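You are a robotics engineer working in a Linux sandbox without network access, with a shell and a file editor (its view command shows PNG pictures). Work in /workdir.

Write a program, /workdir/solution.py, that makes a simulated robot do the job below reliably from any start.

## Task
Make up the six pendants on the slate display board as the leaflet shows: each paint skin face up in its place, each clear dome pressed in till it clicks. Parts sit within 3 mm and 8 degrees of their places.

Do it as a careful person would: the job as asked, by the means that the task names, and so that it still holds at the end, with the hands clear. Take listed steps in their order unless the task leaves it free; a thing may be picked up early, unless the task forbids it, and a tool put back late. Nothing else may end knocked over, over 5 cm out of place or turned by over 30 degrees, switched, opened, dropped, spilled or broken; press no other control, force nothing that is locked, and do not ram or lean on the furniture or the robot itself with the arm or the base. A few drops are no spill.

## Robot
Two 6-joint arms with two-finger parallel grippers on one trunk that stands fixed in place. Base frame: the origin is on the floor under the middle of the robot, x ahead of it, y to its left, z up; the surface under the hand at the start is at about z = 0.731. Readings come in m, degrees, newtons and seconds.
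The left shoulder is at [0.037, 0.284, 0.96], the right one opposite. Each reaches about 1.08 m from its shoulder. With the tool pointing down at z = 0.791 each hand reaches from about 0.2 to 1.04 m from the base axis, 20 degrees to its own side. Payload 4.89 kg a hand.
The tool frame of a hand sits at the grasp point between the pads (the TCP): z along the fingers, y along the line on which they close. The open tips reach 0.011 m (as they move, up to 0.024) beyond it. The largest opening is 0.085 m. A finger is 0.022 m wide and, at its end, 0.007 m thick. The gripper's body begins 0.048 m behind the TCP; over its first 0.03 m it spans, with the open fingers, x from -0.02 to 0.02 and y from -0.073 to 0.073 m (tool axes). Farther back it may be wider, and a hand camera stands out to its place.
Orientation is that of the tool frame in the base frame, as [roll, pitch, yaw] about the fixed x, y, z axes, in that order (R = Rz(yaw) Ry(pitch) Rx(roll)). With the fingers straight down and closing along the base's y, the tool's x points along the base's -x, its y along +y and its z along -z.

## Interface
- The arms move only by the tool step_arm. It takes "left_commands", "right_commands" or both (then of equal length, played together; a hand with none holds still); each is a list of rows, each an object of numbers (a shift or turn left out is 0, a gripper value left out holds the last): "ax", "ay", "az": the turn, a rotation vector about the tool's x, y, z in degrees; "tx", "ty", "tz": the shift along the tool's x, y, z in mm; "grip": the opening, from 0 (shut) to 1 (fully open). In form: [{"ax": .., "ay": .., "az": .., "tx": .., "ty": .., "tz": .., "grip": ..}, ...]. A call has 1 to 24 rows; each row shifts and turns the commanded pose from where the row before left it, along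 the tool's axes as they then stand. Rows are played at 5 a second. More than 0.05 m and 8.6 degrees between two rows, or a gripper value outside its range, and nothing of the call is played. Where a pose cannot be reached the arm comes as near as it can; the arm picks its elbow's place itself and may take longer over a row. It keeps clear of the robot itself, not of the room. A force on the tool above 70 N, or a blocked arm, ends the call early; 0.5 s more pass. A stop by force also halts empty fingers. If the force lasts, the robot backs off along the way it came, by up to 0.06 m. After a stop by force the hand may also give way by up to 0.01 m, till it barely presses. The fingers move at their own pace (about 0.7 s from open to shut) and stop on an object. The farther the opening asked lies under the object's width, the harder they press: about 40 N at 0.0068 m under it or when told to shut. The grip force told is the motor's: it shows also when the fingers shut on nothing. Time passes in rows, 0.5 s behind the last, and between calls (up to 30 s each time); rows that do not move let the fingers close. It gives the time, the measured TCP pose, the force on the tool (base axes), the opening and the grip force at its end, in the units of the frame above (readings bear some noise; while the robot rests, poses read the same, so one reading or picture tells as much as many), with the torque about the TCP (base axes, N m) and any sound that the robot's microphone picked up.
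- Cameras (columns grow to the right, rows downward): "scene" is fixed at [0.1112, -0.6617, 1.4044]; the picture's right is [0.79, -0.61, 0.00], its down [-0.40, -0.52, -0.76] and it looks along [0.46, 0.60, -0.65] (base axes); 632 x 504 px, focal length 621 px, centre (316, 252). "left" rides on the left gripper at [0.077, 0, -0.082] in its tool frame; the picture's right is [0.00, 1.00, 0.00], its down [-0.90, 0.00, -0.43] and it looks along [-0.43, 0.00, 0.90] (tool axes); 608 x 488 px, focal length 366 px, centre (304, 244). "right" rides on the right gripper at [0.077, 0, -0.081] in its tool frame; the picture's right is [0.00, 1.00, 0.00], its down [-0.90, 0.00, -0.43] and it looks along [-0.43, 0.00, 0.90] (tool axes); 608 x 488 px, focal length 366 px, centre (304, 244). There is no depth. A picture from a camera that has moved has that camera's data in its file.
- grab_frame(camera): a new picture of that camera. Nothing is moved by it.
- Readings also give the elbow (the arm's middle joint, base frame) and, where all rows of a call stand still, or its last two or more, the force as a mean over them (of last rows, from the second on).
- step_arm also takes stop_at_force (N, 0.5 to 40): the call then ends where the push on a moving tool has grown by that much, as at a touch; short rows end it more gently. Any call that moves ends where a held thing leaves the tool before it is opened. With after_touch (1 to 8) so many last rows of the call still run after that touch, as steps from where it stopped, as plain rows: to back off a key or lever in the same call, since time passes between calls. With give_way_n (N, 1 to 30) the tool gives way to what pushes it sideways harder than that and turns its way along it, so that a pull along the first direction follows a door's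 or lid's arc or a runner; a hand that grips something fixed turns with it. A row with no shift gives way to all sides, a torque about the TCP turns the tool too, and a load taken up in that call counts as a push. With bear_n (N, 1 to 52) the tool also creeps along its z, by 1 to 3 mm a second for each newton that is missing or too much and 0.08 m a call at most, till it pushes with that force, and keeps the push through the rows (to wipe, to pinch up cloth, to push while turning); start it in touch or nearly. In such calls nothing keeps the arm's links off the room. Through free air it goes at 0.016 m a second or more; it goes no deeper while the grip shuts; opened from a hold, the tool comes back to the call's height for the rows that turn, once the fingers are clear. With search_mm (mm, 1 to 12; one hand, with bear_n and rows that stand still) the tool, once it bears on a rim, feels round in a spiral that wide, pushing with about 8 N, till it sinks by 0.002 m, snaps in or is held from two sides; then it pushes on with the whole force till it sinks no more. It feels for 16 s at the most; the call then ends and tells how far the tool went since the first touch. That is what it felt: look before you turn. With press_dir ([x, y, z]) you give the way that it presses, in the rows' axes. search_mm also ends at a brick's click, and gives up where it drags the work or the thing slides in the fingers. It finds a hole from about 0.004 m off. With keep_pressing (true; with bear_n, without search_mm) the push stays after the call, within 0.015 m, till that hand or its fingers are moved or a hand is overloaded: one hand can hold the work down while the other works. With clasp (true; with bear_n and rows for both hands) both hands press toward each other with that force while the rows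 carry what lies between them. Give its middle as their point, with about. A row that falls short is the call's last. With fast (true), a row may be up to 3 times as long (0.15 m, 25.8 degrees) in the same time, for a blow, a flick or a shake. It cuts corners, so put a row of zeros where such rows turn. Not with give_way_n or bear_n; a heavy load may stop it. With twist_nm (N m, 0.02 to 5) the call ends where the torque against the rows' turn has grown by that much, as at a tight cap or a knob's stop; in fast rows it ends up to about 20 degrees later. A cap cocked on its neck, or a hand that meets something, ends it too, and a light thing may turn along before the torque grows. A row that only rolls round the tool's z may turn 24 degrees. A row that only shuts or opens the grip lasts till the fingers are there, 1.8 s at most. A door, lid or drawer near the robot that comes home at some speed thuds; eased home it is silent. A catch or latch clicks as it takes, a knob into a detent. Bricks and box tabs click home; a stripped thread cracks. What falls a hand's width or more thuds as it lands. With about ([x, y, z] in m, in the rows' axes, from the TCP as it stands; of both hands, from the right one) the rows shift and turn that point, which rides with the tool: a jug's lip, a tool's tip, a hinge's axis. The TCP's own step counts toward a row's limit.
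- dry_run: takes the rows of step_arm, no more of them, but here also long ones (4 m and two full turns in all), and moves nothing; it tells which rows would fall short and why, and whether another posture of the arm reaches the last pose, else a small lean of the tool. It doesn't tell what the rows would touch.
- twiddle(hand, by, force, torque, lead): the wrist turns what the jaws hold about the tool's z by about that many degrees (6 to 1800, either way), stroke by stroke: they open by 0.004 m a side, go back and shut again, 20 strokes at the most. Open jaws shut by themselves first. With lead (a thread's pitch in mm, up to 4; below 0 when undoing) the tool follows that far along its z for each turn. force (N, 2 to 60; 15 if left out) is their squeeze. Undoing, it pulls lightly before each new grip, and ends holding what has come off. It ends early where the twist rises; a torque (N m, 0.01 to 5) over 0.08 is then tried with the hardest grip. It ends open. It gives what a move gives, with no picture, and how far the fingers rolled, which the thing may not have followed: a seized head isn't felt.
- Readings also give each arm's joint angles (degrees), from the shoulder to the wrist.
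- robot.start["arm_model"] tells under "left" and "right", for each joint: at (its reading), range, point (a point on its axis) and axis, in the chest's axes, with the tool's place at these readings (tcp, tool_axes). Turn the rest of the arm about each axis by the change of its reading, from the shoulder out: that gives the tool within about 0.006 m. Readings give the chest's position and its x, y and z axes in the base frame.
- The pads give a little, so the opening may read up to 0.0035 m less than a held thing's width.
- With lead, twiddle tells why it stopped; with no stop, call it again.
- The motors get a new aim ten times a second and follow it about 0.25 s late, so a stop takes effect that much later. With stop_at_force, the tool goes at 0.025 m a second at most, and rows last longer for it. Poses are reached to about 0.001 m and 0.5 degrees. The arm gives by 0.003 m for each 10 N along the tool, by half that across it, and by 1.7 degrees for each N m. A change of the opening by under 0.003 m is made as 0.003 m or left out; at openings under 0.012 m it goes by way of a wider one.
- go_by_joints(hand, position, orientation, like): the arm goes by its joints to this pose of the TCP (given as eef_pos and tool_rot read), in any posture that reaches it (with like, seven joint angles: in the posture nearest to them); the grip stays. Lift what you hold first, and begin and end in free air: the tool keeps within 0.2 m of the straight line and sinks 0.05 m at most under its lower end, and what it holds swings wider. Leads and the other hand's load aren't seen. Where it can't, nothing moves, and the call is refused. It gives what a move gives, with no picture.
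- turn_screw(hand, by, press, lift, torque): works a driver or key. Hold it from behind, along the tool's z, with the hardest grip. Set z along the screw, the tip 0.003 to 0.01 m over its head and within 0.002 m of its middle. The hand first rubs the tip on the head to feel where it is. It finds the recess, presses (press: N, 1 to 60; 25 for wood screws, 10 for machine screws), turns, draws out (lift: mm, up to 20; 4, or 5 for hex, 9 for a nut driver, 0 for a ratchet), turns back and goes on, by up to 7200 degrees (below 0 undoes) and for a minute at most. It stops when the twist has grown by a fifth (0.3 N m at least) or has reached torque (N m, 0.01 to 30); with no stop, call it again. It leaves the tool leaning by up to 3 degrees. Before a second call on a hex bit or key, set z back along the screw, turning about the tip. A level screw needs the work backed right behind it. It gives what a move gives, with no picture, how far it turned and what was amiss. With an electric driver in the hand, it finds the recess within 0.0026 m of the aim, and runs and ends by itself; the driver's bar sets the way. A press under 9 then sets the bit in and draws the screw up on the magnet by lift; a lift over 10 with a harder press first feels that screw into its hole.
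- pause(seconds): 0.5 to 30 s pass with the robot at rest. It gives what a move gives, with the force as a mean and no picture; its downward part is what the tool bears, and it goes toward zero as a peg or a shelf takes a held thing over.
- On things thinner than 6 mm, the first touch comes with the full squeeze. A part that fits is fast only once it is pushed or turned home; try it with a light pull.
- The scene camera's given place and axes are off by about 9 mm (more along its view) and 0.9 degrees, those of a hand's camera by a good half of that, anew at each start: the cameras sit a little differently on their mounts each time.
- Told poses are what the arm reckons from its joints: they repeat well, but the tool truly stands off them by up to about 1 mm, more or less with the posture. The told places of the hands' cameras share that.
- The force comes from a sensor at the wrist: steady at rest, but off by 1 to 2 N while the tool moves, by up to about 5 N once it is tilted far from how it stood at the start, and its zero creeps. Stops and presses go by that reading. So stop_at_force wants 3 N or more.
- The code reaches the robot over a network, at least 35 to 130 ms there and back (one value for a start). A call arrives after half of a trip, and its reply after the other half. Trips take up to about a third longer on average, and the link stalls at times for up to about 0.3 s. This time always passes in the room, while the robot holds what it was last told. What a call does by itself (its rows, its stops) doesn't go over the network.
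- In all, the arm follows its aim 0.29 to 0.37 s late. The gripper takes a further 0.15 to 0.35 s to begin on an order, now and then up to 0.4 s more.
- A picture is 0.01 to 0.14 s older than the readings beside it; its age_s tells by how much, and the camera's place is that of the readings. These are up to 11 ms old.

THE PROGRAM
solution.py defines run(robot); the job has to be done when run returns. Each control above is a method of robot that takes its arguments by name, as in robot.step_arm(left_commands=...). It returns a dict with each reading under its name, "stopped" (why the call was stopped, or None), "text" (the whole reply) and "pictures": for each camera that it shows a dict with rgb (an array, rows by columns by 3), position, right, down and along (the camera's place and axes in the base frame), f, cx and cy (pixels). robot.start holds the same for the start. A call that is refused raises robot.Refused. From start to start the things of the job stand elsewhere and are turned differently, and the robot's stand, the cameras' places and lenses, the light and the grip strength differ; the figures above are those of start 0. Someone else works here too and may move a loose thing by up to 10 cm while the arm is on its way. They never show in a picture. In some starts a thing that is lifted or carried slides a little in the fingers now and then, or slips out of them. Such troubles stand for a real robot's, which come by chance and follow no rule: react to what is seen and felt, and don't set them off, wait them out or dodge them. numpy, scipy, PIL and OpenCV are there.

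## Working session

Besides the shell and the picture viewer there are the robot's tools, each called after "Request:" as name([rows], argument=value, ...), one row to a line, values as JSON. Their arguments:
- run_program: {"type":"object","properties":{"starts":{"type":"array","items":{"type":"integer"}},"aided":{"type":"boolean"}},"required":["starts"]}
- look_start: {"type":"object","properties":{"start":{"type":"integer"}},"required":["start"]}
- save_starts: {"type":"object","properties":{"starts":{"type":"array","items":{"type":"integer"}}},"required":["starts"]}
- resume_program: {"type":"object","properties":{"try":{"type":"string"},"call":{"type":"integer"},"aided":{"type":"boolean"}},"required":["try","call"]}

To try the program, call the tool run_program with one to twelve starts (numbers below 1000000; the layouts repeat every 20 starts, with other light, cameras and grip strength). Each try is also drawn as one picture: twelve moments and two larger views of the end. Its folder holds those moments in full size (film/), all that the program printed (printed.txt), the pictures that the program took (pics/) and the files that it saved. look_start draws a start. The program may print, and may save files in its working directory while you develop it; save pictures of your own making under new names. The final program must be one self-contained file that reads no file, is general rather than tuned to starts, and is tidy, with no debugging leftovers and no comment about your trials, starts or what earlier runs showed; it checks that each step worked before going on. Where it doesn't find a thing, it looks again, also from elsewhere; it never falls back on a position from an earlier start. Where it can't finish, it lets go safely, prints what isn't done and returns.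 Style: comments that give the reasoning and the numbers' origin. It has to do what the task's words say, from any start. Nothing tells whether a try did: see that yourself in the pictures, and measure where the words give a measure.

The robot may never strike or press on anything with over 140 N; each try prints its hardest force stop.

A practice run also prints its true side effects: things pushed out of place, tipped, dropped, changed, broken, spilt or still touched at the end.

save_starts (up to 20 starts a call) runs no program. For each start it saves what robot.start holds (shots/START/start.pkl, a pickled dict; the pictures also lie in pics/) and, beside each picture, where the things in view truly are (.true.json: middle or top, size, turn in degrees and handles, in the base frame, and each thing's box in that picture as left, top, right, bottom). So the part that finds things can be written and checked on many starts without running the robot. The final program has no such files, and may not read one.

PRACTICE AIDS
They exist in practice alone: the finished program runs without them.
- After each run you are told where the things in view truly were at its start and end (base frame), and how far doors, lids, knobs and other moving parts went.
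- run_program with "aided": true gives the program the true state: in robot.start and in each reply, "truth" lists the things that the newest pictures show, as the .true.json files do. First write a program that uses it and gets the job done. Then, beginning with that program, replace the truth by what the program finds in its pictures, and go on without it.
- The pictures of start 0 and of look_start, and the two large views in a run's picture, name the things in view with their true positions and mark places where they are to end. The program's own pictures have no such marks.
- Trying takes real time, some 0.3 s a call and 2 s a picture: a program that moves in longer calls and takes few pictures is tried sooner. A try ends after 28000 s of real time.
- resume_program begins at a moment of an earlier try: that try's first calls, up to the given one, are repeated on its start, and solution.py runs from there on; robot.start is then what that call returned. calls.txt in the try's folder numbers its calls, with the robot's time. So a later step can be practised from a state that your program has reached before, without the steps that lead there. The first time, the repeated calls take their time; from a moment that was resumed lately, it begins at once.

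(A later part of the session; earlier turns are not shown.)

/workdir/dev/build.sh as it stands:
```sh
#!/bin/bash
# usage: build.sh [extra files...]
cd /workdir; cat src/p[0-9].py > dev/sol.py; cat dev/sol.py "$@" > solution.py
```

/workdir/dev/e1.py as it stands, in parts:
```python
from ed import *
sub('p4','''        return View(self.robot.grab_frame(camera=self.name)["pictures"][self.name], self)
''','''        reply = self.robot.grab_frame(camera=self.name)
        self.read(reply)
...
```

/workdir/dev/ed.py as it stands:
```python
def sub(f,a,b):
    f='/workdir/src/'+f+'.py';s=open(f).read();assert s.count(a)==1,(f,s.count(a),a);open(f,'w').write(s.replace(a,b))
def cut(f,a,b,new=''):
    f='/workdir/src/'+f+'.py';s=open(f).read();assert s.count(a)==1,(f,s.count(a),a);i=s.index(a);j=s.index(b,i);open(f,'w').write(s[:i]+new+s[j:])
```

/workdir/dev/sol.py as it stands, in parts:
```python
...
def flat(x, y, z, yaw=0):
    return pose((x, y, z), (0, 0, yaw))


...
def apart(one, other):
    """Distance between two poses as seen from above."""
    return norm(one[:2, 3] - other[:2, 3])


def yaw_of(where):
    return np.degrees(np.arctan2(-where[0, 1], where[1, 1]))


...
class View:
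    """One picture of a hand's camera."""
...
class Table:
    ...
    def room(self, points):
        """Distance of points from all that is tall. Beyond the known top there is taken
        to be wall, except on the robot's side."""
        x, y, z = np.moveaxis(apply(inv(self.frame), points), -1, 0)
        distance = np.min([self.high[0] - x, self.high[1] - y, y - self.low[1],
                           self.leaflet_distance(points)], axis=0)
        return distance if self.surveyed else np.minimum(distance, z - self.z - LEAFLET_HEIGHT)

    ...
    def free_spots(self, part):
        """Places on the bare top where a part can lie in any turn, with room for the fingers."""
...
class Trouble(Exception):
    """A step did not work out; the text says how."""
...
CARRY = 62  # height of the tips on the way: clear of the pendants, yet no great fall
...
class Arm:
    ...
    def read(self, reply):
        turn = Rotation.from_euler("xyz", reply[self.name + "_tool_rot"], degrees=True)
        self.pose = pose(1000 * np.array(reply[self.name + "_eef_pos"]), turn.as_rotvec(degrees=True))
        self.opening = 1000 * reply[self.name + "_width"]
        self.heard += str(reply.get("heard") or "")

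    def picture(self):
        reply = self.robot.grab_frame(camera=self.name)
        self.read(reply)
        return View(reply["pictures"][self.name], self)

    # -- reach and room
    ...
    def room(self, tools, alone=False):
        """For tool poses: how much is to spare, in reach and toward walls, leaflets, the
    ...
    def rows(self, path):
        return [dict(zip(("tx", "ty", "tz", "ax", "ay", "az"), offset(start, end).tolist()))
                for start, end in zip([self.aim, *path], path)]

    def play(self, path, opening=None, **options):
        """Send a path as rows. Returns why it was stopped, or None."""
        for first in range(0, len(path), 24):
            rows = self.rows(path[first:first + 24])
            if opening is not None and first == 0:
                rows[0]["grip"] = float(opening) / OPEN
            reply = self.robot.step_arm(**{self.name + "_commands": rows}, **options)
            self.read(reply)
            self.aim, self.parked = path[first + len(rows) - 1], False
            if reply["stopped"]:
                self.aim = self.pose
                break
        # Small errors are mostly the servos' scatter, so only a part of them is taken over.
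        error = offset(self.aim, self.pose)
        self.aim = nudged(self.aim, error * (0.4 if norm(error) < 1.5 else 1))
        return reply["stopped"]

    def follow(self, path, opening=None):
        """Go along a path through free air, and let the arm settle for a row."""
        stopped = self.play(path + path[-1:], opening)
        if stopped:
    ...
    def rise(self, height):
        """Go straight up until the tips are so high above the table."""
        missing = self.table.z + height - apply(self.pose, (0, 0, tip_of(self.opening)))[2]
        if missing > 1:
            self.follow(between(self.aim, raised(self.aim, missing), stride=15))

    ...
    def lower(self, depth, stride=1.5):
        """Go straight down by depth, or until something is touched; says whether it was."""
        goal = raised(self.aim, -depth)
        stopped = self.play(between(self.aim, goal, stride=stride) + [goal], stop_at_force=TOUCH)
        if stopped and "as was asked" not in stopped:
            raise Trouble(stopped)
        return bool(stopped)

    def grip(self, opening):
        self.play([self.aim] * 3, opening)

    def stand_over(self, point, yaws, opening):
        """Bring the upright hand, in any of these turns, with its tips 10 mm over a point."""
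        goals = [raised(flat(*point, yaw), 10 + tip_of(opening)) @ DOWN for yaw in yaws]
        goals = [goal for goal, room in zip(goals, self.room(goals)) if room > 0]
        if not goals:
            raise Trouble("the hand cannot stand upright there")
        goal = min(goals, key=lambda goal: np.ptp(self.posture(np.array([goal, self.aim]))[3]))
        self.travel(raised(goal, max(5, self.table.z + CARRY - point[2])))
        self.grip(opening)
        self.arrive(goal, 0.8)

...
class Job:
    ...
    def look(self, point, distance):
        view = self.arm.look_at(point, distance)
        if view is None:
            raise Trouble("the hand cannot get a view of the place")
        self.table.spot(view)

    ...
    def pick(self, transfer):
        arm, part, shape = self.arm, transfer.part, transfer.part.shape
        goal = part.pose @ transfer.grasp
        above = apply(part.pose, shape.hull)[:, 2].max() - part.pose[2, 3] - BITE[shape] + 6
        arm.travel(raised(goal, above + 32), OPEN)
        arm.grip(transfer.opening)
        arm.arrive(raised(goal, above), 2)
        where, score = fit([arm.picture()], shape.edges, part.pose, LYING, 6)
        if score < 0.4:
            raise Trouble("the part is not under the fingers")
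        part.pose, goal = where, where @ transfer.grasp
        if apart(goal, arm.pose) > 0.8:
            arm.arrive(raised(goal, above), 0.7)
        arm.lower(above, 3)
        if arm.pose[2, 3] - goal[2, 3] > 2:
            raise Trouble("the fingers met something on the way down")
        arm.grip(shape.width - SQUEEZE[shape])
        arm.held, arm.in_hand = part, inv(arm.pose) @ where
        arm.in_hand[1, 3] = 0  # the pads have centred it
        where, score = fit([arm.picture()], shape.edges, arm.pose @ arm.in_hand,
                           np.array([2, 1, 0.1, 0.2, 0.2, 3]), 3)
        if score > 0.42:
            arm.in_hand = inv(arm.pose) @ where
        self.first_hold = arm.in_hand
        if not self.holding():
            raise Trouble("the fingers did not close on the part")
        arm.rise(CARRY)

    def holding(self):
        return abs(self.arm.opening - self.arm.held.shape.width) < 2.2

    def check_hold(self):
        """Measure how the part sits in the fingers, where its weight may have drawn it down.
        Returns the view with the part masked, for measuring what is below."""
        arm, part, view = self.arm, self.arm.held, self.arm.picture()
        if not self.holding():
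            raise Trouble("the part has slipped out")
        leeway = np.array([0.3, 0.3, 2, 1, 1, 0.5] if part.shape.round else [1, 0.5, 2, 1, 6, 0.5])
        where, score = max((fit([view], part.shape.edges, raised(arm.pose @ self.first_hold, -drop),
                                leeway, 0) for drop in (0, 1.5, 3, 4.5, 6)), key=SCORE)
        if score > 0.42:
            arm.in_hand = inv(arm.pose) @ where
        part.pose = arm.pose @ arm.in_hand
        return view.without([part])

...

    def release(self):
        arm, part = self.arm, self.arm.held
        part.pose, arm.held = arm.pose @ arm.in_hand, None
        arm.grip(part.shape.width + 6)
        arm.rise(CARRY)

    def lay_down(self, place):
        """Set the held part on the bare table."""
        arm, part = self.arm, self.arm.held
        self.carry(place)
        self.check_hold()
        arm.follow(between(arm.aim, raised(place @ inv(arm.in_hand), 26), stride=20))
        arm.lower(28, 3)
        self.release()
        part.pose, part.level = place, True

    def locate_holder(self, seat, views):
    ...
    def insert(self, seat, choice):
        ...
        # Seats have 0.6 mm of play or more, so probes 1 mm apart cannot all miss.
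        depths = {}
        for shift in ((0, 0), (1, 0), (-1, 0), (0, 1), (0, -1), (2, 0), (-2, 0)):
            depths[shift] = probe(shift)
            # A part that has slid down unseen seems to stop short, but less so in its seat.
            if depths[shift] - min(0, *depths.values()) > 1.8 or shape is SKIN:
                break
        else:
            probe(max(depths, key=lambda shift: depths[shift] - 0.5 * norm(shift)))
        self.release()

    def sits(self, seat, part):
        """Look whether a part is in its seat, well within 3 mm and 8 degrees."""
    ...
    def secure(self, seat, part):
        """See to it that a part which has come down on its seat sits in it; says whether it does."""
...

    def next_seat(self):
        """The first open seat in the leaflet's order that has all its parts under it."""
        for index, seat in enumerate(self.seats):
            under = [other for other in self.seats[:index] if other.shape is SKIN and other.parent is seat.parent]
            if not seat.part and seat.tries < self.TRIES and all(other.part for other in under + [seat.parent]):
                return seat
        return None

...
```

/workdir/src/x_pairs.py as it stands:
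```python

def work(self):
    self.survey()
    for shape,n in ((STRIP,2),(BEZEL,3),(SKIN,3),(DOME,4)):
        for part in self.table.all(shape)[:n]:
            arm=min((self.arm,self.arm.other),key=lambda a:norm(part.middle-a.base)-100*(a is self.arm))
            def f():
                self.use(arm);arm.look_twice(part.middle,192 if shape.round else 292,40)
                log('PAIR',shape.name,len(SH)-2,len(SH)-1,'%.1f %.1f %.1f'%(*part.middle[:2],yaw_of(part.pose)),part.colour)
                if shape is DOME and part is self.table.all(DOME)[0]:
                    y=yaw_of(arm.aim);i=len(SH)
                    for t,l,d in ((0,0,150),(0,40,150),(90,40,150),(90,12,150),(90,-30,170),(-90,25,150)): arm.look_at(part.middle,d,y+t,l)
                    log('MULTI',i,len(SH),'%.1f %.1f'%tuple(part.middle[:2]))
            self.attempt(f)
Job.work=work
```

Request:
run_program(starts=[100,102,103,105,107,114], aided=true)

```text
start 100: the program crashed; ended at 4 s after 3 calls; force stops 0; side effects: none; picture: runs/013_start100/film.png
truly, at the start (base frame, m): slate display board middle [0.547, 0.093, 0.742], turned 170.0 degrees; display strip middle [0.352, 0.114, 0.74], turned -104.0 degrees; display strip middle [0.578, 0.477, 0.74], turned -60.0 degrees; pendant bezel middle [0.455, 0.362, 0.739], turned 140.0 degrees; red paint skin disc middle [0.626, -0.104, 0.754], turned -90.0 degrees; pendant bezel middle [0.318, 0.487, 0.739], turned -79.0 degrees; yellow paint skin disc middle [0.627, -0.228, 0.754], turned -90.0 degrees; pendant bezel middle [0.353, 0.299, 0.739], turned -165.0 degrees; green paint skin disc middle [0.564, -0.104, 0.754], turned -90.0 degrees; pendant bezel middle [0.559, 0.329, 0.739], turned -169.0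 degrees; blue paint skin disc middle [0.565, -0.228, 0.754], turned -90.0 degrees; pendant bezel middle [0.761, 0.391, 0.739], turned -27.0 degrees; purple paint skin disc middle [0.564, -0.166, 0.754], turned -90.0 degrees; pendant bezel middle [0.455, 0.446, 0.739], turned -44.0 degrees; pink paint skin disc middle [0.626, -0.166, 0.754], turned -90.0 degrees; clear dome middle [0.335, -0.175, 0.741], turned 94.0 degrees
truly, at the end (base frame, m): slate display board middle [0.547, 0.093, 0.742], turned 170.0 degrees; display strip middle [0.352, 0.114, 0.74], turned -104.0 degrees; display strip middle [0.578, 0.477, 0.74], turned -60.0 degrees; pendant bezel middle [0.455, 0.362, 0.739], turned 140.0 degrees; red paint skin disc middle [0.626, -0.104, 0.754], turned -90.0 degrees; pendant bezel middle [0.318, 0.487, 0.739], turned -79.0 degrees; yellow paint skin disc middle [0.627, -0.228, 0.754], turned -90.0 degrees; pendant bezel middle [0.353, 0.299, 0.739], turned -165.0 degrees; green paint skin disc middle [0.564, -0.104, 0.754], turned -90.0 degrees; pendant bezel middle [0.559, 0.329, 0.739], turned -169.0 degrees; blue paint skin disc middle [0.565, -0.228, 0.754], turned -90.0 degrees; purple paint skin disc middle [0.564, -0.166, 0.754], turned -90.0 degrees; pendant bezel middle [0.455, 0.446, 0.739], turned -44.0 degrees; pink paint skin disc middle [0.626, -0.166, 0.754], turned -90.0 degrees; clear dome middle [0.335, -0.175, 0.741], turned 94.0 degrees; clear dome middle [0.469, -0.328, 0.741], turned -82.0 degrees
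Traceback (most recent call last):
  File "solution.py", line 1673, in run
    try: Job(robot).work()
         ~~~~~~~~~~~~~~~^^
  File "solution.py", line 1678, in work
    self.survey()
    ~~~~~~~~~~~^^
  File "solution.py", line 1632, in w
    r=f(*a,**k);m=post(r,*a,**k)
  File "solution.py", line 1204, in survey
    views.append(arm.picture())
                 ~~~~~~~~~~~^^
  File "solution.py", line 1612, in pic
    r=self.robot.grab_frame(camera=self.name);self.read(r);p=r["pictures"][self.name];ST['truth']=r.get('truth') or []
                                              ~~~~~~~~~^^^
  File "solution.py", line 1632, in w
    r=f(*a,**k);m=post(r,*a,**k)
  File "solution.py", line 826, in read
    turn = Rotation.from_euler("xyz", reply[self.name + "_tool_rot"], degrees=True)
                                      ~~~~~^^^^^^^^^^^^^^^^^^^^^^^^^
KeyError: 'left_tool_rot'

start 102: the program crashed; ended at 4 s after 3 calls; force stops 0; side effects: none; picture: runs/013_start102/film.png
truly, at the start (base frame, m): slate display board middle [0.765, 0.171, 0.739], turned 103.0 degrees; display strip middle [0.604, 0.177, 0.737], turned 84.0 degrees; display strip middle [0.803, 0.557, 0.737], turned -90.0 degrees; pendant bezel middle [0.522, 0.33, 0.736], turned -10.0 degrees; red paint skin disc middle [0.804, -0.06, 0.751], turned -89.0 degrees; pendant bezel middle [0.646, 0.568, 0.736], turned -45.0 degrees; yellow paint skin disc middle [0.807, -0.184, 0.751], turned -89.0 degrees; pendant bezel middle [0.852, 0.376, 0.736], turned 123.0 degrees; green paint skin disc middle [0.742, -0.061, 0.751], turned -89.0 degrees; pendant bezel middle [0.709, 0.482, 0.736], turned -155.0 degrees; blue paint skin disc middle [0.745, -0.185, 0.751],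 turned -89.0 degrees; pendant bezel middle [0.757, 0.343, 0.736], turned -170.0 degrees; purple paint skin disc middle [0.744, -0.123, 0.751], turned -89.0 degrees; pendant bezel middle [0.57, 0.485, 0.736], turned -44.0 degrees; pink paint skin disc middle [0.806, -0.122, 0.751], turned -89.0 degrees; clear dome middle [0.639, -0.134, 0.744], turned -35.0 degrees
truly, at the end (base frame, m): slate display board middle [0.765, 0.171, 0.739], turned 103.0 degrees; display strip middle [0.604, 0.177, 0.737], turned 84.0 degrees; display strip middle [0.803, 0.557, 0.737], turned -90.0 degrees; pendant bezel middle [0.522, 0.33, 0.736], turned -10.0 degrees; red paint skin disc middle [0.804, -0.06, 0.751], turned -89.0 degrees; pendant bezel middle [0.646, 0.568, 0.736], turned -45.0 degrees; yellow paint skin disc middle [0.807, -0.184, 0.751], turned -89.0 degrees; pendant bezel middle [0.852, 0.376, 0.736], turned 123.0 degrees; green paint skin disc middle [0.742, -0.061, 0.751], turned -89.0 degrees; pendant bezel middle [0.709, 0.482, 0.736], turned -155.0 degrees; blue paint skin disc middle [0.745, -0.185, 0.751], turned -89.0 degrees; pendant bezel middle [0.757, 0.343, 0.736], turned -170.0 degrees; purple paint skin disc middle [0.744, -0.123, 0.751], turned -89.0 degrees; pendant bezel middle [0.57, 0.485, 0.736], turned -44.0 degrees; pink paint skin disc middle [0.806, -0.122, 0.751], turned -89.0 degrees; clear dome middle [0.639, -0.134, 0.744], turned -35.0 degrees
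Traceback (most recent call last):
  File "solution.py", line 1673, in run
    try: Job(robot).work()
         ~~~~~~~~~~~~~~~^^
  File "solution.py", line 1678, in work
    self.survey()
    ~~~~~~~~~~~^^
  File "solution.py", line 1632, in w
    r=f(*a,**k);m=post(r,*a,**k)
  File "solution.py", line 1204, in survey
    views.append(arm.picture())
                 ~~~~~~~~~~~^^
  File "solution.py", line 1612, in pic
    r=self.robot.grab_frame(camera=self.name);self.read(r);p=r["pictures"][self.name];ST['truth']=r.get('truth') or []
                                              ~~~~~~~~~^^^
  File "solution.py", line 1632, in w
    r=f(*a,**k);m=post(r,*a,**k)
  File "solution.py", line 826, in read
    turn = Rotation.from_euler("xyz", reply[self.name + "_tool_rot"], degrees=True)
                                      ~~~~~^^^^^^^^^^^^^^^^^^^^^^^^^
KeyError: 'left_tool_rot'

start 103: the program crashed; ended at 4 s after 3 calls; force stops 0; side effects: none; picture: runs/013_start103/film.png
truly, at the start (base frame, m): slate display board middle [0.607, 0.098, 0.734], turned -82.0 degrees; display strip middle [0.449, 0.127, 0.732], turned -100.0 degrees; display strip middle [0.763, 0.366, 0.732], turned -77.0 degrees; pendant bezel middle [0.475, 0.26, 0.731], turned -87.0 degrees; red paint skin disc middle [0.645, -0.097, 0.746], turned -105.0 degrees; pendant bezel middle [0.605, 0.473, 0.731], turned 160.0 degrees; yellow paint skin disc middle [0.613, -0.216, 0.746], turned -105.0 degrees; pendant bezel middle [0.605, 0.408, 0.731], turned -101.0 degrees; green paint skin disc middle [0.585, -0.08, 0.746], turned -105.0 degrees; pendant bezel middle [0.408, 0.352, 0.731], turned 39.0 degrees; blue paint skin disc middle [0.553, -0.2, 0.746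], turned -105.0 degrees; pendant bezel middle [0.62, 0.271, 0.731], turned -140.0 degrees; purple paint skin disc middle [0.569, -0.14, 0.746], turned -105.0 degrees; pendant bezel middle [0.476, 0.517, 0.731], turned 175.0 degrees; pink paint skin disc middle [0.629, -0.156, 0.746], turned -105.0 degrees; clear dome middle [0.389, -0.132, 0.739], turned 63.0 degrees
truly, at the end (base frame, m): slate display board middle [0.607, 0.098, 0.734], turned -82.0 degrees; display strip middle [0.449, 0.127, 0.732], turned -100.0 degrees; display strip middle [0.763, 0.366, 0.732], turned -77.0 degrees; pendant bezel middle [0.475, 0.26, 0.731], turned -87.0 degrees; red paint skin disc middle [0.645, -0.097, 0.746], turned -105.0 degrees; pendant bezel middle [0.605, 0.473, 0.731], turned 160.0 degrees; yellow paint skin disc middle [0.613, -0.216, 0.746], turned -105.0 degrees; pendant bezel middle [0.605, 0.408, 0.731], turned -101.0 degrees; green paint skin disc middle [0.585, -0.08, 0.746], turned -105.0 degrees; pendant bezel middle [0.408, 0.352, 0.731], turned 39.0 degrees; blue paint skin disc middle [0.553, -0.2, 0.746], turned -105.0 degrees; pendant bezel middle [0.62, 0.271, 0.731], turned -140.0 degrees; purple paint skin disc middle [0.569, -0.14, 0.746], turned -105.0 degrees; pendant bezel middle [0.476, 0.517, 0.731], turned 175.0 degrees; pink paint skin disc middle [0.629, -0.156, 0.746], turned -105.0 degrees; clear dome middle [0.389, -0.132, 0.739], turned 63.0 degrees
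Traceback (most recent call last):
  File "solution.py", line 1673, in run
    try: Job(robot).work()
         ~~~~~~~~~~~~~~~^^
  File "solution.py", line 1678, in work
    self.survey()
    ~~~~~~~~~~~^^
  File "solution.py", line 1632, in w
    r=f(*a,**k);m=post(r,*a,**k)
  File "solution.py", line 1204, in survey
    views.append(arm.picture())
                 ~~~~~~~~~~~^^
  File "solution.py", line 1612, in pic
    r=self.robot.grab_frame(camera=self.name);self.read(r);p=r["pictures"][self.name];ST['truth']=r.get('truth') or []
                                              ~~~~~~~~~^^^
  File "solution.py", line 1632, in w
    r=f(*a,**k);m=post(r,*a,**k)
  File "solution.py", line 826, in read
    turn = Rotation.from_euler("xyz", reply[self.name + "_tool_rot"], degrees=True)
                                      ~~~~~^^^^^^^^^^^^^^^^^^^^^^^^^
KeyError: 'left_tool_rot'

start 105: the program crashed; ended at 3 s after 3 calls; force stops 0; side effects: none; picture: runs/013_start105/film.png
truly, at the start (base frame, m): slate display board middle [0.567, -0.031, 0.745], turned -123.0 degrees; display strip middle [0.394, 0.009, 0.743], turned -99.0 degrees; display strip middle [0.679, 0.208, 0.743], turned 92.0 degrees; pendant bezel middle [0.634, 0.359, 0.742], turned 1.0 degrees; red paint skin disc middle [0.591, -0.223, 0.757], turned -99.0 degrees; pendant bezel middle [0.368, 0.153, 0.742], turned 137.0 degrees; yellow paint skin disc middle [0.571, -0.345, 0.757], turned -99.0 degrees; pendant bezel middle [0.308, -0.061, 0.742], turned -7.0 degrees; green paint skin disc middle [0.529, -0.213, 0.757], turned -99.0 degrees; pendant bezel middle [0.517, 0.399, 0.742], turned -143.0 degrees; blue paint skin disc middle [0.51, -0.335, 0.757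], turned -99.0 degrees; pendant bezel middle [0.427, 0.313, 0.742], turned -126.0 degrees; purple paint skin disc middle [0.52, -0.274, 0.757], turned -99.0 degrees; pendant bezel middle [0.508, 0.306, 0.742], turned 82.0 degrees; pink paint skin disc middle [0.581, -0.284, 0.757], turned -99.0 degrees; clear dome middle [0.359, -0.246, 0.75], turned 83.0 degrees
truly, at the end (base frame, m): slate display board middle [0.567, -0.031, 0.745], turned -123.0 degrees; display strip middle [0.394, 0.009, 0.743], turned -99.0 degrees; display strip middle [0.679, 0.208, 0.743], turned 92.0 degrees; pendant bezel middle [0.634, 0.359, 0.742], turned 1.0 degrees; red paint skin disc middle [0.591, -0.223, 0.757], turned -99.0 degrees; pendant bezel middle [0.368, 0.153, 0.742], turned 137.0 degrees; yellow paint skin disc middle [0.571, -0.345, 0.757], turned -99.0 degrees; pendant bezel middle [0.308, -0.061, 0.742], turned -7.0 degrees; green paint skin disc middle [0.529, -0.213, 0.757], turned -99.0 degrees; pendant bezel middle [0.517, 0.399, 0.742], turned -143.0 degrees; blue paint skin disc middle [0.51, -0.335, 0.757], turned -99.0 degrees; pendant bezel middle [0.427, 0.313, 0.742], turned -126.0 degrees; purple paint skin disc middle [0.52, -0.274, 0.757], turned -99.0 degrees; pendant bezel middle [0.508, 0.306, 0.742], turned 82.0 degrees; pink paint skin disc middle [0.581, -0.284, 0.757], turned -99.0 degrees; clear dome middle [0.359, -0.246, 0.75], turned 83.0 degrees
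Traceback (most recent call last):
  File "solution.py", line 1673, in run
    try: Job(robot).work()
         ~~~~~~~~~~~~~~~^^
  File "solution.py", line 1678, in work
    self.survey()
    ~~~~~~~~~~~^^
  File "solution.py", line 1632, in w
    r=f(*a,**k);m=post(r,*a,**k)
  File "solution.py", line 1204, in survey
    views.append(arm.picture())
                 ~~~~~~~~~~~^^
  File "solution.py", line 1612, in pic
    r=self.robot.grab_frame(camera=self.name);self.read(r);p=r["pictures"][self.name];ST['truth']=r.get('truth') or []
                                              ~~~~~~~~~^^^
  File "solution.py", line 1632, in w
    r=f(*a,**k);m=post(r,*a,**k)
  File "solution.py", line 826, in read
    turn = Rotation.from_euler("xyz", reply[self.name + "_tool_rot"], degrees=True)
                                      ~~~~~^^^^^^^^^^^^^^^^^^^^^^^^^
KeyError: 'left_tool_rot'

start 107: the program crashed; ended at 3 s after 3 calls; force stops 0; side effects: none; picture: runs/013_start107/film.png
truly, at the start (base frame, m): slate display board middle [0.557, 0.144, 0.734], turned -81.0 degrees; display strip middle [0.363, 0.16, 0.732], turned 91.0 degrees; display strip middle [0.418, 0.533, 0.732], turned -83.0 degrees; pendant bezel middle [0.617, 0.339, 0.731], turned -35.0 degrees; red paint skin disc middle [0.651, -0.03, 0.746], turned -92.0 degrees; pendant bezel middle [0.667, 0.48, 0.731], turned 174.0 degrees; yellow paint skin disc middle [0.647, -0.153, 0.746], turned -92.0 degrees; pendant bezel middle [0.516, 0.345, 0.731], turned -139.0 degrees; green paint skin disc middle [0.589, -0.028, 0.746], turned -92.0 degrees; pendant bezel middle [0.294, 0.316, 0.731], turned 36.0 degrees; blue paint skin disc middle [0.585, -0.152, 0.746], turned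 -92.0 degrees; pendant bezel middle [0.36, 0.401, 0.731], turned 135.0 degrees; purple paint skin disc middle [0.587, -0.09, 0.746], turned -92.0 degrees; pendant bezel middle [0.437, 0.331, 0.731], turned -91.0 degrees; pink paint skin disc middle [0.649, -0.091, 0.746], turned -92.0 degrees; clear dome middle [0.433, -0.244, 0.733], turned -119.0 degrees
truly, at the end (base frame, m): slate display board middle [0.557, 0.144, 0.734], turned -81.0 degrees; display strip middle [0.363, 0.16, 0.732], turned 91.0 degrees; display strip middle [0.418, 0.533, 0.732], turned -83.0 degrees; pendant bezel middle [0.617, 0.339, 0.731], turned -35.0 degrees; red paint skin disc middle [0.651, -0.03, 0.746], turned -92.0 degrees; pendant bezel middle [0.667, 0.48, 0.731], turned 174.0 degrees; yellow paint skin disc middle [0.647, -0.153, 0.746], turned -92.0 degrees; pendant bezel middle [0.516, 0.345, 0.731], turned -139.0 degrees; green paint skin disc middle [0.589, -0.028, 0.746], turned -92.0 degrees; pendant bezel middle [0.294, 0.316, 0.731], turned 36.0 degrees; blue paint skin disc middle [0.585, -0.152, 0.746], turned -92.0 degrees; pendant bezel middle [0.36, 0.401, 0.731], turned 135.0 degrees; purple paint skin disc middle [0.587, -0.09, 0.746], turned -92.0 degrees; pendant bezel middle [0.437, 0.331, 0.731], turned -91.0 degrees; pink paint skin disc middle [0.649, -0.091, 0.746], turned -92.0 degrees; clear dome middle [0.433, -0.244, 0.733], turned -119.0 degrees
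Traceback (most recent call last):
  File "solution.py", line 1673, in run
    try: Job(robot).work()
         ~~~~~~~~~~~~~~~^^
  File "solution.py", line 1678, in work
    self.survey()
    ~~~~~~~~~~~^^
  File "solution.py", line 1632, in w
    r=f(*a,**k);m=post(r,*a,**k)
  File "solution.py", line 1204, in survey
    views.append(arm.picture())
                 ~~~~~~~~~~~^^
  File "solution.py", line 1612, in pic
    r=self.robot.grab_frame(camera=self.name);self.read(r);p=r["pictures"][self.name];ST['truth']=r.get('truth') or []
                                              ~~~~~~~~~^^^
  File "solution.py", line 1632, in w
    r=f(*a,**k);m=post(r,*a,**k)
  File "solution.py", line 826, in read
    turn = Rotation.from_euler("xyz", reply[self.name + "_tool_rot"], degrees=True)
                                      ~~~~~^^^^^^^^^^^^^^^^^^^^^^^^^
KeyError: 'left_tool_rot'

start 114: the program crashed; ended at 4 s after 3 calls; force stops 0; side effects: none; picture: runs/013_start114/film.png
truly, at the start (base frame, m): slate display board middle [0.747, 0.19, 0.748], turned -108.0 degrees; display strip middle [0.582, 0.257, 0.746], turned -96.0 degrees; display strip middle [1.018, 0.445, 0.746], turned 158.0 degrees; pendant bezel middle [0.858, 0.595, 0.745], turned -126.0 degrees; red paint skin disc middle [0.809, -0.009, 0.76], turned -110.0 degrees; pendant bezel middle [0.854, 0.522, 0.745], turned 61.0 degrees; yellow paint skin disc middle [0.766, -0.125, 0.76], turned -110.0 degrees; pendant bezel middle [0.754, 0.385, 0.745], turned -113.0 degrees; green paint skin disc middle [0.751, 0.013, 0.76], turned -110.0 degrees; pendant bezel middle [0.912, 0.371, 0.745], turned -151.0 degrees; blue paint skin disc middle [0.708, -0.104, 0.76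], turned -110.0 degrees; pendant bezel middle [0.664, 0.399, 0.745], turned -160.0 degrees; purple paint skin disc middle [0.729, -0.045, 0.76], turned -110.0 degrees; pendant bezel middle [0.748, 0.515, 0.745], turned 99.0 degrees; pink paint skin disc middle [0.787, -0.067, 0.76], turned -110.0 degrees; clear dome middle [0.56, 0.017, 0.753], turned 61.0 degrees
truly, at the end (base frame, m): slate display board middle [0.747, 0.19, 0.748], turned -108.0 degrees; display strip middle [0.582, 0.257, 0.746], turned -96.0 degrees; display strip middle [1.018, 0.445, 0.746], turned 158.0 degrees; pendant bezel middle [0.858, 0.595, 0.745], turned -126.0 degrees; red paint skin disc middle [0.809, -0.009, 0.76], turned -110.0 degrees; pendant bezel middle [0.854, 0.522, 0.745], turned 61.0 degrees; yellow paint skin disc middle [0.766, -0.125, 0.76], turned -110.0 degrees; pendant bezel middle [0.754, 0.385, 0.745], turned -113.0 degrees; green paint skin disc middle [0.751, 0.013, 0.76], turned -110.0 degrees; pendant bezel middle [0.912, 0.371, 0.745], turned -151.0 degrees; blue paint skin disc middle [0.708, -0.104, 0.76], turned -110.0 degrees; pendant bezel middle [0.664, 0.399, 0.745], turned -160.0 degrees; purple paint skin disc middle [0.729, -0.045, 0.76], turned -110.0 degrees; pendant bezel middle [0.748, 0.515, 0.745], turned 99.0 degrees; pink paint skin disc middle [0.787, -0.067, 0.76], turned -110.0 degrees; clear dome middle [0.56, 0.017, 0.753], turned 61.0 degrees
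Traceback (most recent call last):
  File "solution.py", line 1673, in run
    try: Job(robot).work()
         ~~~~~~~~~~~~~~~^^
  File "solution.py", line 1678, in work
    self.survey()
    ~~~~~~~~~~~^^
  File "solution.py", line 1632, in w
    r=f(*a,**k);m=post(r,*a,**k)
  File "solution.py", line 1204, in survey
    views.append(arm.picture())
                 ~~~~~~~~~~~^^
  File "solution.py", line 1612, in pic
    r=self.robot.grab_frame(camera=self.name);self.read(r);p=r["pictures"][self.name];ST['truth']=r.get('truth') or []
                                              ~~~~~~~~~^^^
  File "solution.py", line 1632, in w
    r=f(*a,**k);m=post(r,*a,**k)
  File "solution.py", line 826, in read
    turn = Rotation.from_euler("xyz", reply[self.name + "_tool_rot"], degrees=True)
                                      ~~~~~^^^^^^^^^^^^^^^^^^^^^^^^^
KeyError: 'left_tool_rot'
```

```bash
cd /workdir/dev && cat > e4.py <<'EOF'
from ed import *
sub('p4','''        reply = self.robot.grab_frame(camera=self.name)
        self.read(reply)
        return View(reply["pictures"][self.name], self)
''','''        return View(self.robot.grab_frame(camera=self.name)["pictures"][self.name], self)
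''')
sub('dbg','self.read(r);','')
sub('p4','''            rows = self.rows(path[first:first + 24])
''','''            rows, before = self.rows(path[first:first + 24]), self.pose
''')
sub('p4','''            if reply["stopped"]:
                self.aim = self.pose
                break
''','''            if reply["stopped"]:
                self.aim = before = self.pose
            if self.held and not self.holding():
                # It fell a moment before the stop, or else before the call began.
                part = self.let_go()
                part.pose = flat(*before[:2, 3], self.table.z + 10, yaw_of(before @ self.in_hand))
                part.level, part.spread = False, 80
                raise Trouble("the part has slipped out")
            if reply["stopped"]:
                break
''')
sub('p4','''    def stand_over(''','''    def holding(self):
        return abs(self.opening - self.held.shape.width) < 2.2

    def let_go(self):
        part, self.held = self.held, None
        part.pose = self.pose @ self.in_hand
        self.grip(max(self.opening, part.shape.width) + 6)
        return part

    def stand_over(''')
cut('p5','    def holding(self):','    def check_hold(')
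cut('p5','    def release(self):','    def lay_down(')
sub('p5','''        arm, part, view = self.arm, self.arm.held, self.arm.picture()
        if not self.holding():
            raise Trouble("the part has slipped out")
''','''        arm, part, view = self.arm, self.arm.held, self.arm.picture()
''')
sub('p5','''            if not self.holding():
                raise Trouble("the part has slipped out")
''','')
sub('p5','''        self.first_hold = arm.in_hand
        if not self.holding():
            raise Trouble("the fingers did not close on the part")
''','''        self.first_hold = arm.in_hand
''')
sub('p5','''        arm.in_hand[1, 3] = 0  # the pads''','''        if not arm.holding():
            arm.let_go()
            raise Trouble("the fingers did not close on the part")
        arm.in_hand[1, 3] = 0  # the pads''')
sub('p5','''        self.release()
        part.pose, part.level = place, True
''','''        arm.let_go()
        part.pose, part.level = place, True
        arm.rise(CARRY)
''')
sub('p5','''0.5 * norm(shift)))
        self.release()
''','''0.5 * norm(shift)))
        arm.let_go()
        arm.rise(CARRY)
''')
cut('p5','''        arm, part = self.arm, self.arm.held
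        if part and self.holding():''','    def next_seat(','''        arm, part = self.arm, self.part
        arm.rise(CARRY)
        if arm.held:
            places = [flat(*spot, yaw_of(arm.pose @ arm.in_hand)) for spot in self.table.free_spots(part)]
            places = [place for place in places if arm.room([place @ inv(arm.in_hand)])[0] > 20]
            if places:
                self.lay_down(min(places, key=lambda place: apart(place, arm.pose)))
            else:
                arm.lower(CARRY, 3)
                arm.let_go()
                arm.rise(CARRY)
            self.look(self.board.part.middle, 350)
        elif part and part.spread > 22 and apart(part.pose, seat.pose) < 25:
            self.secure(seat, part)  # it may have fallen right into its seat

''')
EOF
python e4.py; ./build.sh src/dbg.py src/x_pairs.py; python -c "import sol"
```

```text
(no output)
```

Request:
run_program(starts=[102], aided=true)

```text
start 102: the program ran to its end; ended at 249 s after 122 calls; force stops 0; side effects: none; picture: runs/014_start102/film.png
truly, at the start (base frame, m): slate display board middle [0.765, 0.171, 0.739], turned 103.0 degrees; display strip middle [0.604, 0.177, 0.737], turned 84.0 degrees; display strip middle [0.803, 0.557, 0.737], turned -90.0 degrees; pendant bezel middle [0.522, 0.33, 0.736], turned -10.0 degrees; red paint skin disc middle [0.804, -0.06, 0.751], turned -89.0 degrees; pendant bezel middle [0.646, 0.568, 0.736], turned -45.0 degrees; yellow paint skin disc middle [0.807, -0.184, 0.751], turned -89.0 degrees; pendant bezel middle [0.852, 0.376, 0.736], turned 123.0 degrees; green paint skin disc middle [0.742, -0.061, 0.751], turned -89.0 degrees; pendant bezel middle [0.709, 0.482, 0.736], turned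 -155.0 degrees; blue paint skin disc middle [0.745, -0.185, 0.751], turned -89.0 degrees; pendant bezel middle [0.757, 0.343, 0.736], turned -170.0 degrees; purple paint skin disc middle [0.744, -0.123, 0.751], turned -89.0 degrees; pendant bezel middle [0.57, 0.485, 0.736], turned -44.0 degrees; pink paint skin disc middle [0.806, -0.122, 0.751], turned -89.0 degrees; clear dome middle [0.639, -0.134, 0.744], turned -35.0 degrees
truly, at the end (base frame, m): slate display board middle [0.765, 0.171, 0.739], turned 103.0 degrees; display strip middle [0.604, 0.177, 0.737], turned 84.0 degrees; display strip middle [0.803, 0.557, 0.737], turned -90.0 degrees; pendant bezel middle [0.522, 0.33, 0.736], turned -10.0 degrees; pendant bezel middle [0.646, 0.568, 0.736], turned -45.0 degrees; pendant bezel middle [0.852, 0.376, 0.736], turned 123.0 degrees; green paint skin disc middle [0.742, -0.061, 0.751], turned -89.0 degrees; pendant bezel middle [0.709, 0.482, 0.736], turned -155.0 degrees; pendant bezel middle [0.757, 0.343, 0.736], turned -170.0 degrees; pendant bezel middle [0.57, 0.485, 0.736], turned -44.0 degrees; clear dome middle [0.639, -0.134, 0.744], turned -35.0 degrees; clear dome middle [0.511, -0.145, 0.738], turned -24.0 degrees; clear dome middle [0.63, -0.195, 0.744], turned -118.0 degrees; clear dome middle [0.974, -0.124, 0.738], turned -49.0 degrees; clear dome middle [0.53, 0.049, 0.738], turned 178.0 degrees; clear dome middle [0.557, -0.088, 0.744], turned -102.0 degrees
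```

```bash
cd /workdir && cat runs/014_start102/log.txt | cut -c1-700
```

```text
  90.1 lower touch True tips 4.5
  91.9 calibrate right [2.15 3.88 2.5  0.21 0.07 0.54] on skin rest (774.6 -124.3 730.2 y90.9 t0.2) 
 136.2 lower touch True tips 18.0
 137.7 calibrate left [10.32 -8.46  1.13 -0.05  0.11 -0.44] on board (765.2 171.0 730.0 y103.5 t0.2) TRUE d(0.2 -0.0) foot730 y103 t0
 137.7 survey z 730.2 board(765,171) strip(604,176) strip(800,555) skin rest(775,-121) mat(610,-105) bezel(565,478) dome(640,-134) bezel(753,347) bezel(520,322) bezel(853,378) bezel(639,561) dome(511,-146) dome(529,49) pink(808,-123) purple(745,-124) bezel(702,482) green(743,-62) red(805,-62) yellow(806,-186) dome(558,-90) dome(630,-196) blue(744,-187) dome(972,-128) dome(620,-641)
 172.2 PAIR strip 22 23 604.4 176.2 84.3 None
 177.3 PAIR strip 24 25 800.0 555.2 -89.7 None
 182.1 PAIR bezel 26 27 565.0 478.6 -39.1 None
 187.0 PAIR bezel 28 29 753.2 347.7 -165.0 None
 191.6 PAIR bezel 30 31 520.7 322.5 -9.1 None
 202.4 PAIR skin 32 33 808.2 -123.4 0.1 pink
 206.9 PAIR skin 34 35 745.5 -124.3 0.2 purple
 211.4 PAIR skin 36 37 743.8 -63.0 0.1 green
 215.9 PAIR dome 38 39 640.4 -134.7 0.5 None
 235.6 MULTI 40 46 640.4 -134.7
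 239.9 PAIR dome 46 47 511.4 -146.6 0.7 None
 244.8 PAIR dome 48 49 530.0 49.9 -0.8 None
 249.2 PAIR dome 50 51 558.2 -90.6 -1.8 None
 249.2 END real 198 cpu 59 pics 52
```

Request:
run_program(starts=[100,103,105,118], aided=true)

```text
start 100: the program ran to its end; ended at 239 s after 120 calls; force stops 0; side effects: none; picture: runs/015_start100/film.png
truly, at the start (base frame, m): slate display board middle [0.547, 0.093, 0.742], turned 170.0 degrees; display strip middle [0.352, 0.114, 0.74], turned -104.0 degrees; display strip middle [0.578, 0.477, 0.74], turned -60.0 degrees; pendant bezel middle [0.455, 0.362, 0.739], turned 140.0 degrees; red paint skin disc middle [0.626, -0.104, 0.754], turned -90.0 degrees; pendant bezel middle [0.318, 0.487, 0.739], turned -79.0 degrees; yellow paint skin disc middle [0.627, -0.228, 0.754], turned -90.0 degrees; pendant bezel middle [0.353, 0.299, 0.739], turned -165.0 degrees; green paint skin disc middle [0.564, -0.104, 0.754], turned -90.0 degrees; pendant bezel middle [0.559, 0.329, 0.739], turned -169.0 degrees; blue paint skin disc middle [0.565, -0.228, 0.754], turned -90.0 degrees; pendant bezel middle [0.761, 0.391, 0.739], turned -27.0 degrees; purple paint skin disc middle [0.564, -0.166, 0.754], turned -90.0 degrees; pendant bezel middle [0.455, 0.446, 0.739], turned -44.0 degrees; pink paint skin disc middle [0.626, -0.166, 0.754], turned -90.0 degrees; clear dome middle [0.335, -0.175, 0.741], turned 94.0 degrees
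truly, at the end (base frame, m): slate display board middle [0.547, 0.093, 0.742], turned 170.0 degrees; display strip middle [0.352, 0.114, 0.74], turned -104.0 degrees; display strip middle [0.578, 0.477, 0.74], turned -60.0 degrees; pendant bezel middle [0.455, 0.362, 0.739], turned 140.0 degrees; red paint skin disc middle [0.626, -0.104, 0.754], turned -90.0 degrees; pendant bezel middle [0.318, 0.487, 0.739], turned -79.0 degrees; yellow paint skin disc middle [0.627, -0.228, 0.754], turned -90.0 degrees; pendant bezel middle [0.353, 0.299, 0.739], turned -165.0 degrees; green paint skin disc middle [0.564, -0.104, 0.754], turned -90.0 degrees; pendant bezel middle [0.559, 0.329, 0.739], turned -169.0 degrees; blue paint skin disc middle [0.565, -0.228, 0.754], turned -90.0 degrees; purple paint skin disc middle [0.564, -0.166, 0.754], turned -90.0 degrees; pendant bezel middle [0.455, 0.446, 0.739], turned -44.0 degrees; pink paint skin disc middle [0.626, -0.166, 0.754], turned -90.0 degrees; clear dome middle [0.335, -0.175, 0.741], turned 94.0 degrees; clear dome middle [0.469, -0.328, 0.741], turned -82.0 degrees

start 103: the program ran to its end; ended at 287 s after 138 calls; force stops 0; side effects: none; picture: runs/015_start103/film.png
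truly, at the start (base frame, m): slate display board middle [0.607, 0.098, 0.734], turned -82.0 degrees; display strip middle [0.449, 0.127, 0.732], turned -100.0 degrees; display strip middle [0.763, 0.366, 0.732], turned -77.0 degrees; pendant bezel middle [0.475, 0.26, 0.731], turned -87.0 degrees; red paint skin disc middle [0.645, -0.097, 0.746], turned -105.0 degrees; pendant bezel middle [0.605, 0.473, 0.731], turned 160.0 degrees; yellow paint skin disc middle [0.613, -0.216, 0.746], turned -105.0 degrees; pendant bezel middle [0.605, 0.408, 0.731], turned -101.0 degrees; green paint skin disc middle [0.585, -0.08, 0.746], turned -105.0 degrees; pendant bezel middle [0.408, 0.352, 0.731], turned 39.0 degrees; blue paint skin disc middle [0.553, -0.2, 0.746], turned -105.0 degrees; pendant bezel middle [0.62, 0.271, 0.731], turned -140.0 degrees; purple paint skin disc middle [0.569, -0.14, 0.746], turned -105.0 degrees; pendant bezel middle [0.476, 0.517, 0.731], turned 175.0 degrees; pink paint skin disc middle [0.629, -0.156, 0.746], turned -105.0 degrees; clear dome middle [0.389, -0.132, 0.739], turned 63.0 degrees
truly, at the end (base frame, m): slate display board middle [0.607, 0.098, 0.734], turned -82.0 degrees; display strip middle [0.449, 0.127, 0.732], turned -100.0 degrees; display strip middle [0.763, 0.366, 0.732], turned -77.0 degrees; red paint skin disc middle [0.645, -0.097, 0.746], turned -105.0 degrees; pendant bezel middle [0.605, 0.473, 0.731], turned 160.0 degrees; yellow paint skin disc middle [0.613, -0.216, 0.746], turned -105.0 degrees; pendant bezel middle [0.605, 0.408, 0.731], turned -101.0 degrees; green paint skin disc middle [0.585, -0.08, 0.746], turned -105.0 degrees; blue paint skin disc middle [0.553, -0.2, 0.746], turned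 -105.0 degrees; pendant bezel middle [0.62, 0.271, 0.731], turned -140.0 degrees; purple paint skin disc middle [0.569, -0.14, 0.746], turned -105.0 degrees; pendant bezel middle [0.476, 0.517, 0.731], turned 175.0 degrees; pink paint skin disc middle [0.629, -0.156, 0.746], turned -105.0 degrees; clear dome middle [0.418, -0.043, 0.739], turned 81.0 degrees; clear dome middle [0.435, -0.228, 0.737], turned 129.0 degrees; clear dome middle [0.331, -0.087, 0.733], turned -27.0 degrees

start 105: the program ran to its end; ended at 249 s after 123 calls; force stops 0; side effects: none; picture: runs/015_start105/film.png
truly, at the start (base frame, m): slate display board middle [0.567, -0.031, 0.745], turned -123.0 degrees; display strip middle [0.394, 0.009, 0.743], turned -99.0 degrees; display strip middle [0.679, 0.208, 0.743], turned 92.0 degrees; pendant bezel middle [0.634, 0.359, 0.742], turned 1.0 degrees; red paint skin disc middle [0.591, -0.223, 0.757], turned -99.0 degrees; pendant bezel middle [0.368, 0.153, 0.742], turned 137.0 degrees; yellow paint skin disc middle [0.571, -0.345, 0.757], turned -99.0 degrees; pendant bezel middle [0.308, -0.061, 0.742], turned -7.0 degrees; green paint skin disc middle [0.529, -0.213, 0.757], turned -99.0 degrees; pendant bezel middle [0.517, 0.399, 0.742], turned -143.0 degrees; blue paint skin disc middle [0.51, -0.335, 0.757], turned -99.0 degrees; pendant bezel middle [0.427, 0.313, 0.742], turned -126.0 degrees; purple paint skin disc middle [0.52, -0.274, 0.757], turned -99.0 degrees; pendant bezel middle [0.508, 0.306, 0.742], turned 82.0 degrees; pink paint skin disc middle [0.581, -0.284, 0.757], turned -99.0 degrees; clear dome middle [0.359, -0.246, 0.75], turned 83.0 degrees
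truly, at the end (base frame, m): slate display board middle [0.567, -0.031, 0.745], turned -123.0 degrees; display strip middle [0.394, 0.009, 0.743], turned -99.0 degrees; display strip middle [0.679, 0.208, 0.743], turned 92.0 degrees; pendant bezel middle [0.634, 0.359, 0.742], turned 1.0 degrees; red paint skin disc middle [0.591, -0.223, 0.757], turned -99.0 degrees; pendant bezel middle [0.368, 0.153, 0.742], turned 137.0 degrees; yellow paint skin disc middle [0.571, -0.345, 0.757], turned -99.0 degrees; pendant bezel middle [0.308, -0.061, 0.742], turned -7.0 degrees; green paint skin disc middle [0.529, -0.213, 0.757], turned -99.0 degrees; pendant bezel middle [0.517, 0.399, 0.742], turned -143.0 degrees; blue paint skin disc middle [0.51, -0.335, 0.757], turned -99.0 degrees; pendant bezel middle [0.427, 0.313, 0.742], turned -126.0 degrees; purple paint skin disc middle [0.52, -0.274, 0.757], turned -99.0 degrees; pendant bezel middle [0.508, 0.306, 0.742], turned 82.0 degrees; pink paint skin disc middle [0.581, -0.284, 0.757], turned -99.0 degrees; clear dome middle [0.359, -0.246, 0.75], turned 83.0 degrees

start 118: the program ran to its end; ended at 262 s after 123 calls; force stops 0; side effects: none; picture: runs/015_start118/film.png
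truly, at the start (base frame, m): slate display board middle [0.73, 0.24, 0.749], turned 134.0 degrees; display strip middle [0.556, 0.194, 0.747], turned -60.0 degrees; display strip middle [0.6, 0.644, 0.747], turned 42.0 degrees; pendant bezel middle [0.501, 0.472, 0.746], turned 130.0 degrees; red paint skin disc middle [0.864, 0.116, 0.761], turned -49.0 degrees; pendant bezel middle [0.448, 0.32, 0.746], turned 16.0 degrees; yellow paint skin disc middle [0.946, 0.022, 0.761], turned -49.0 degrees; pendant bezel middle [0.678, 0.426, 0.746], turned 72.0 degrees; green paint skin disc middle [0.817, 0.075, 0.761], turned -49.0 degrees; pendant bezel middle [0.402, 0.465, 0.746], turned -77.0 degrees; blue paint skin disc middle [0.899, -0.018, 0.761], turned -49.0 degrees; pendant bezel middle [0.538, 0.391, 0.746], turned 133.0 degrees; purple paint skin disc middle [0.858, 0.028, 0.761], turned -49.0 degrees; pendant bezel middle [0.319, 0.491, 0.746], turned -57.0 degrees; pink paint skin disc middle [0.905, 0.069, 0.761], turned -49.0 degrees; clear dome middle [0.685, -0.158, 0.748], turned 66.0 degrees
truly, at the end (base frame, m): slate display board middle [0.73, 0.24, 0.749], turned 134.0 degrees; display strip middle [0.556, 0.194, 0.747], turned -60.0 degrees; display strip middle [0.6, 0.644, 0.747], turned 42.0 degrees; pendant bezel middle [0.501, 0.472, 0.746], turned 130.0 degrees; red paint skin disc middle [0.864, 0.116, 0.761], turned -49.0 degrees; pendant bezel middle [0.448, 0.32, 0.746], turned 16.0 degrees; yellow paint skin disc middle [0.946, 0.022, 0.761], turned -49.0 degrees; pendant bezel middle [0.678, 0.426, 0.746], turned 72.0 degrees; green paint skin disc middle [0.817, 0.075, 0.761], turned -49.0 degrees; pendant bezel middle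 [0.402, 0.465, 0.746], turned -77.0 degrees; blue paint skin disc middle [0.899, -0.018, 0.761], turned -49.0 degrees; pendant bezel middle [0.538, 0.391, 0.746], turned 133.0 degrees; purple paint skin disc middle [0.858, 0.028, 0.761], turned -49.0 degrees; pendant bezel middle [0.319, 0.491, 0.746], turned -57.0 degrees; pink paint skin disc middle [0.905, 0.069, 0.761], turned -49.0 degrees; clear dome middle [0.685, -0.158, 0.748], turned 66.0 degrees
```

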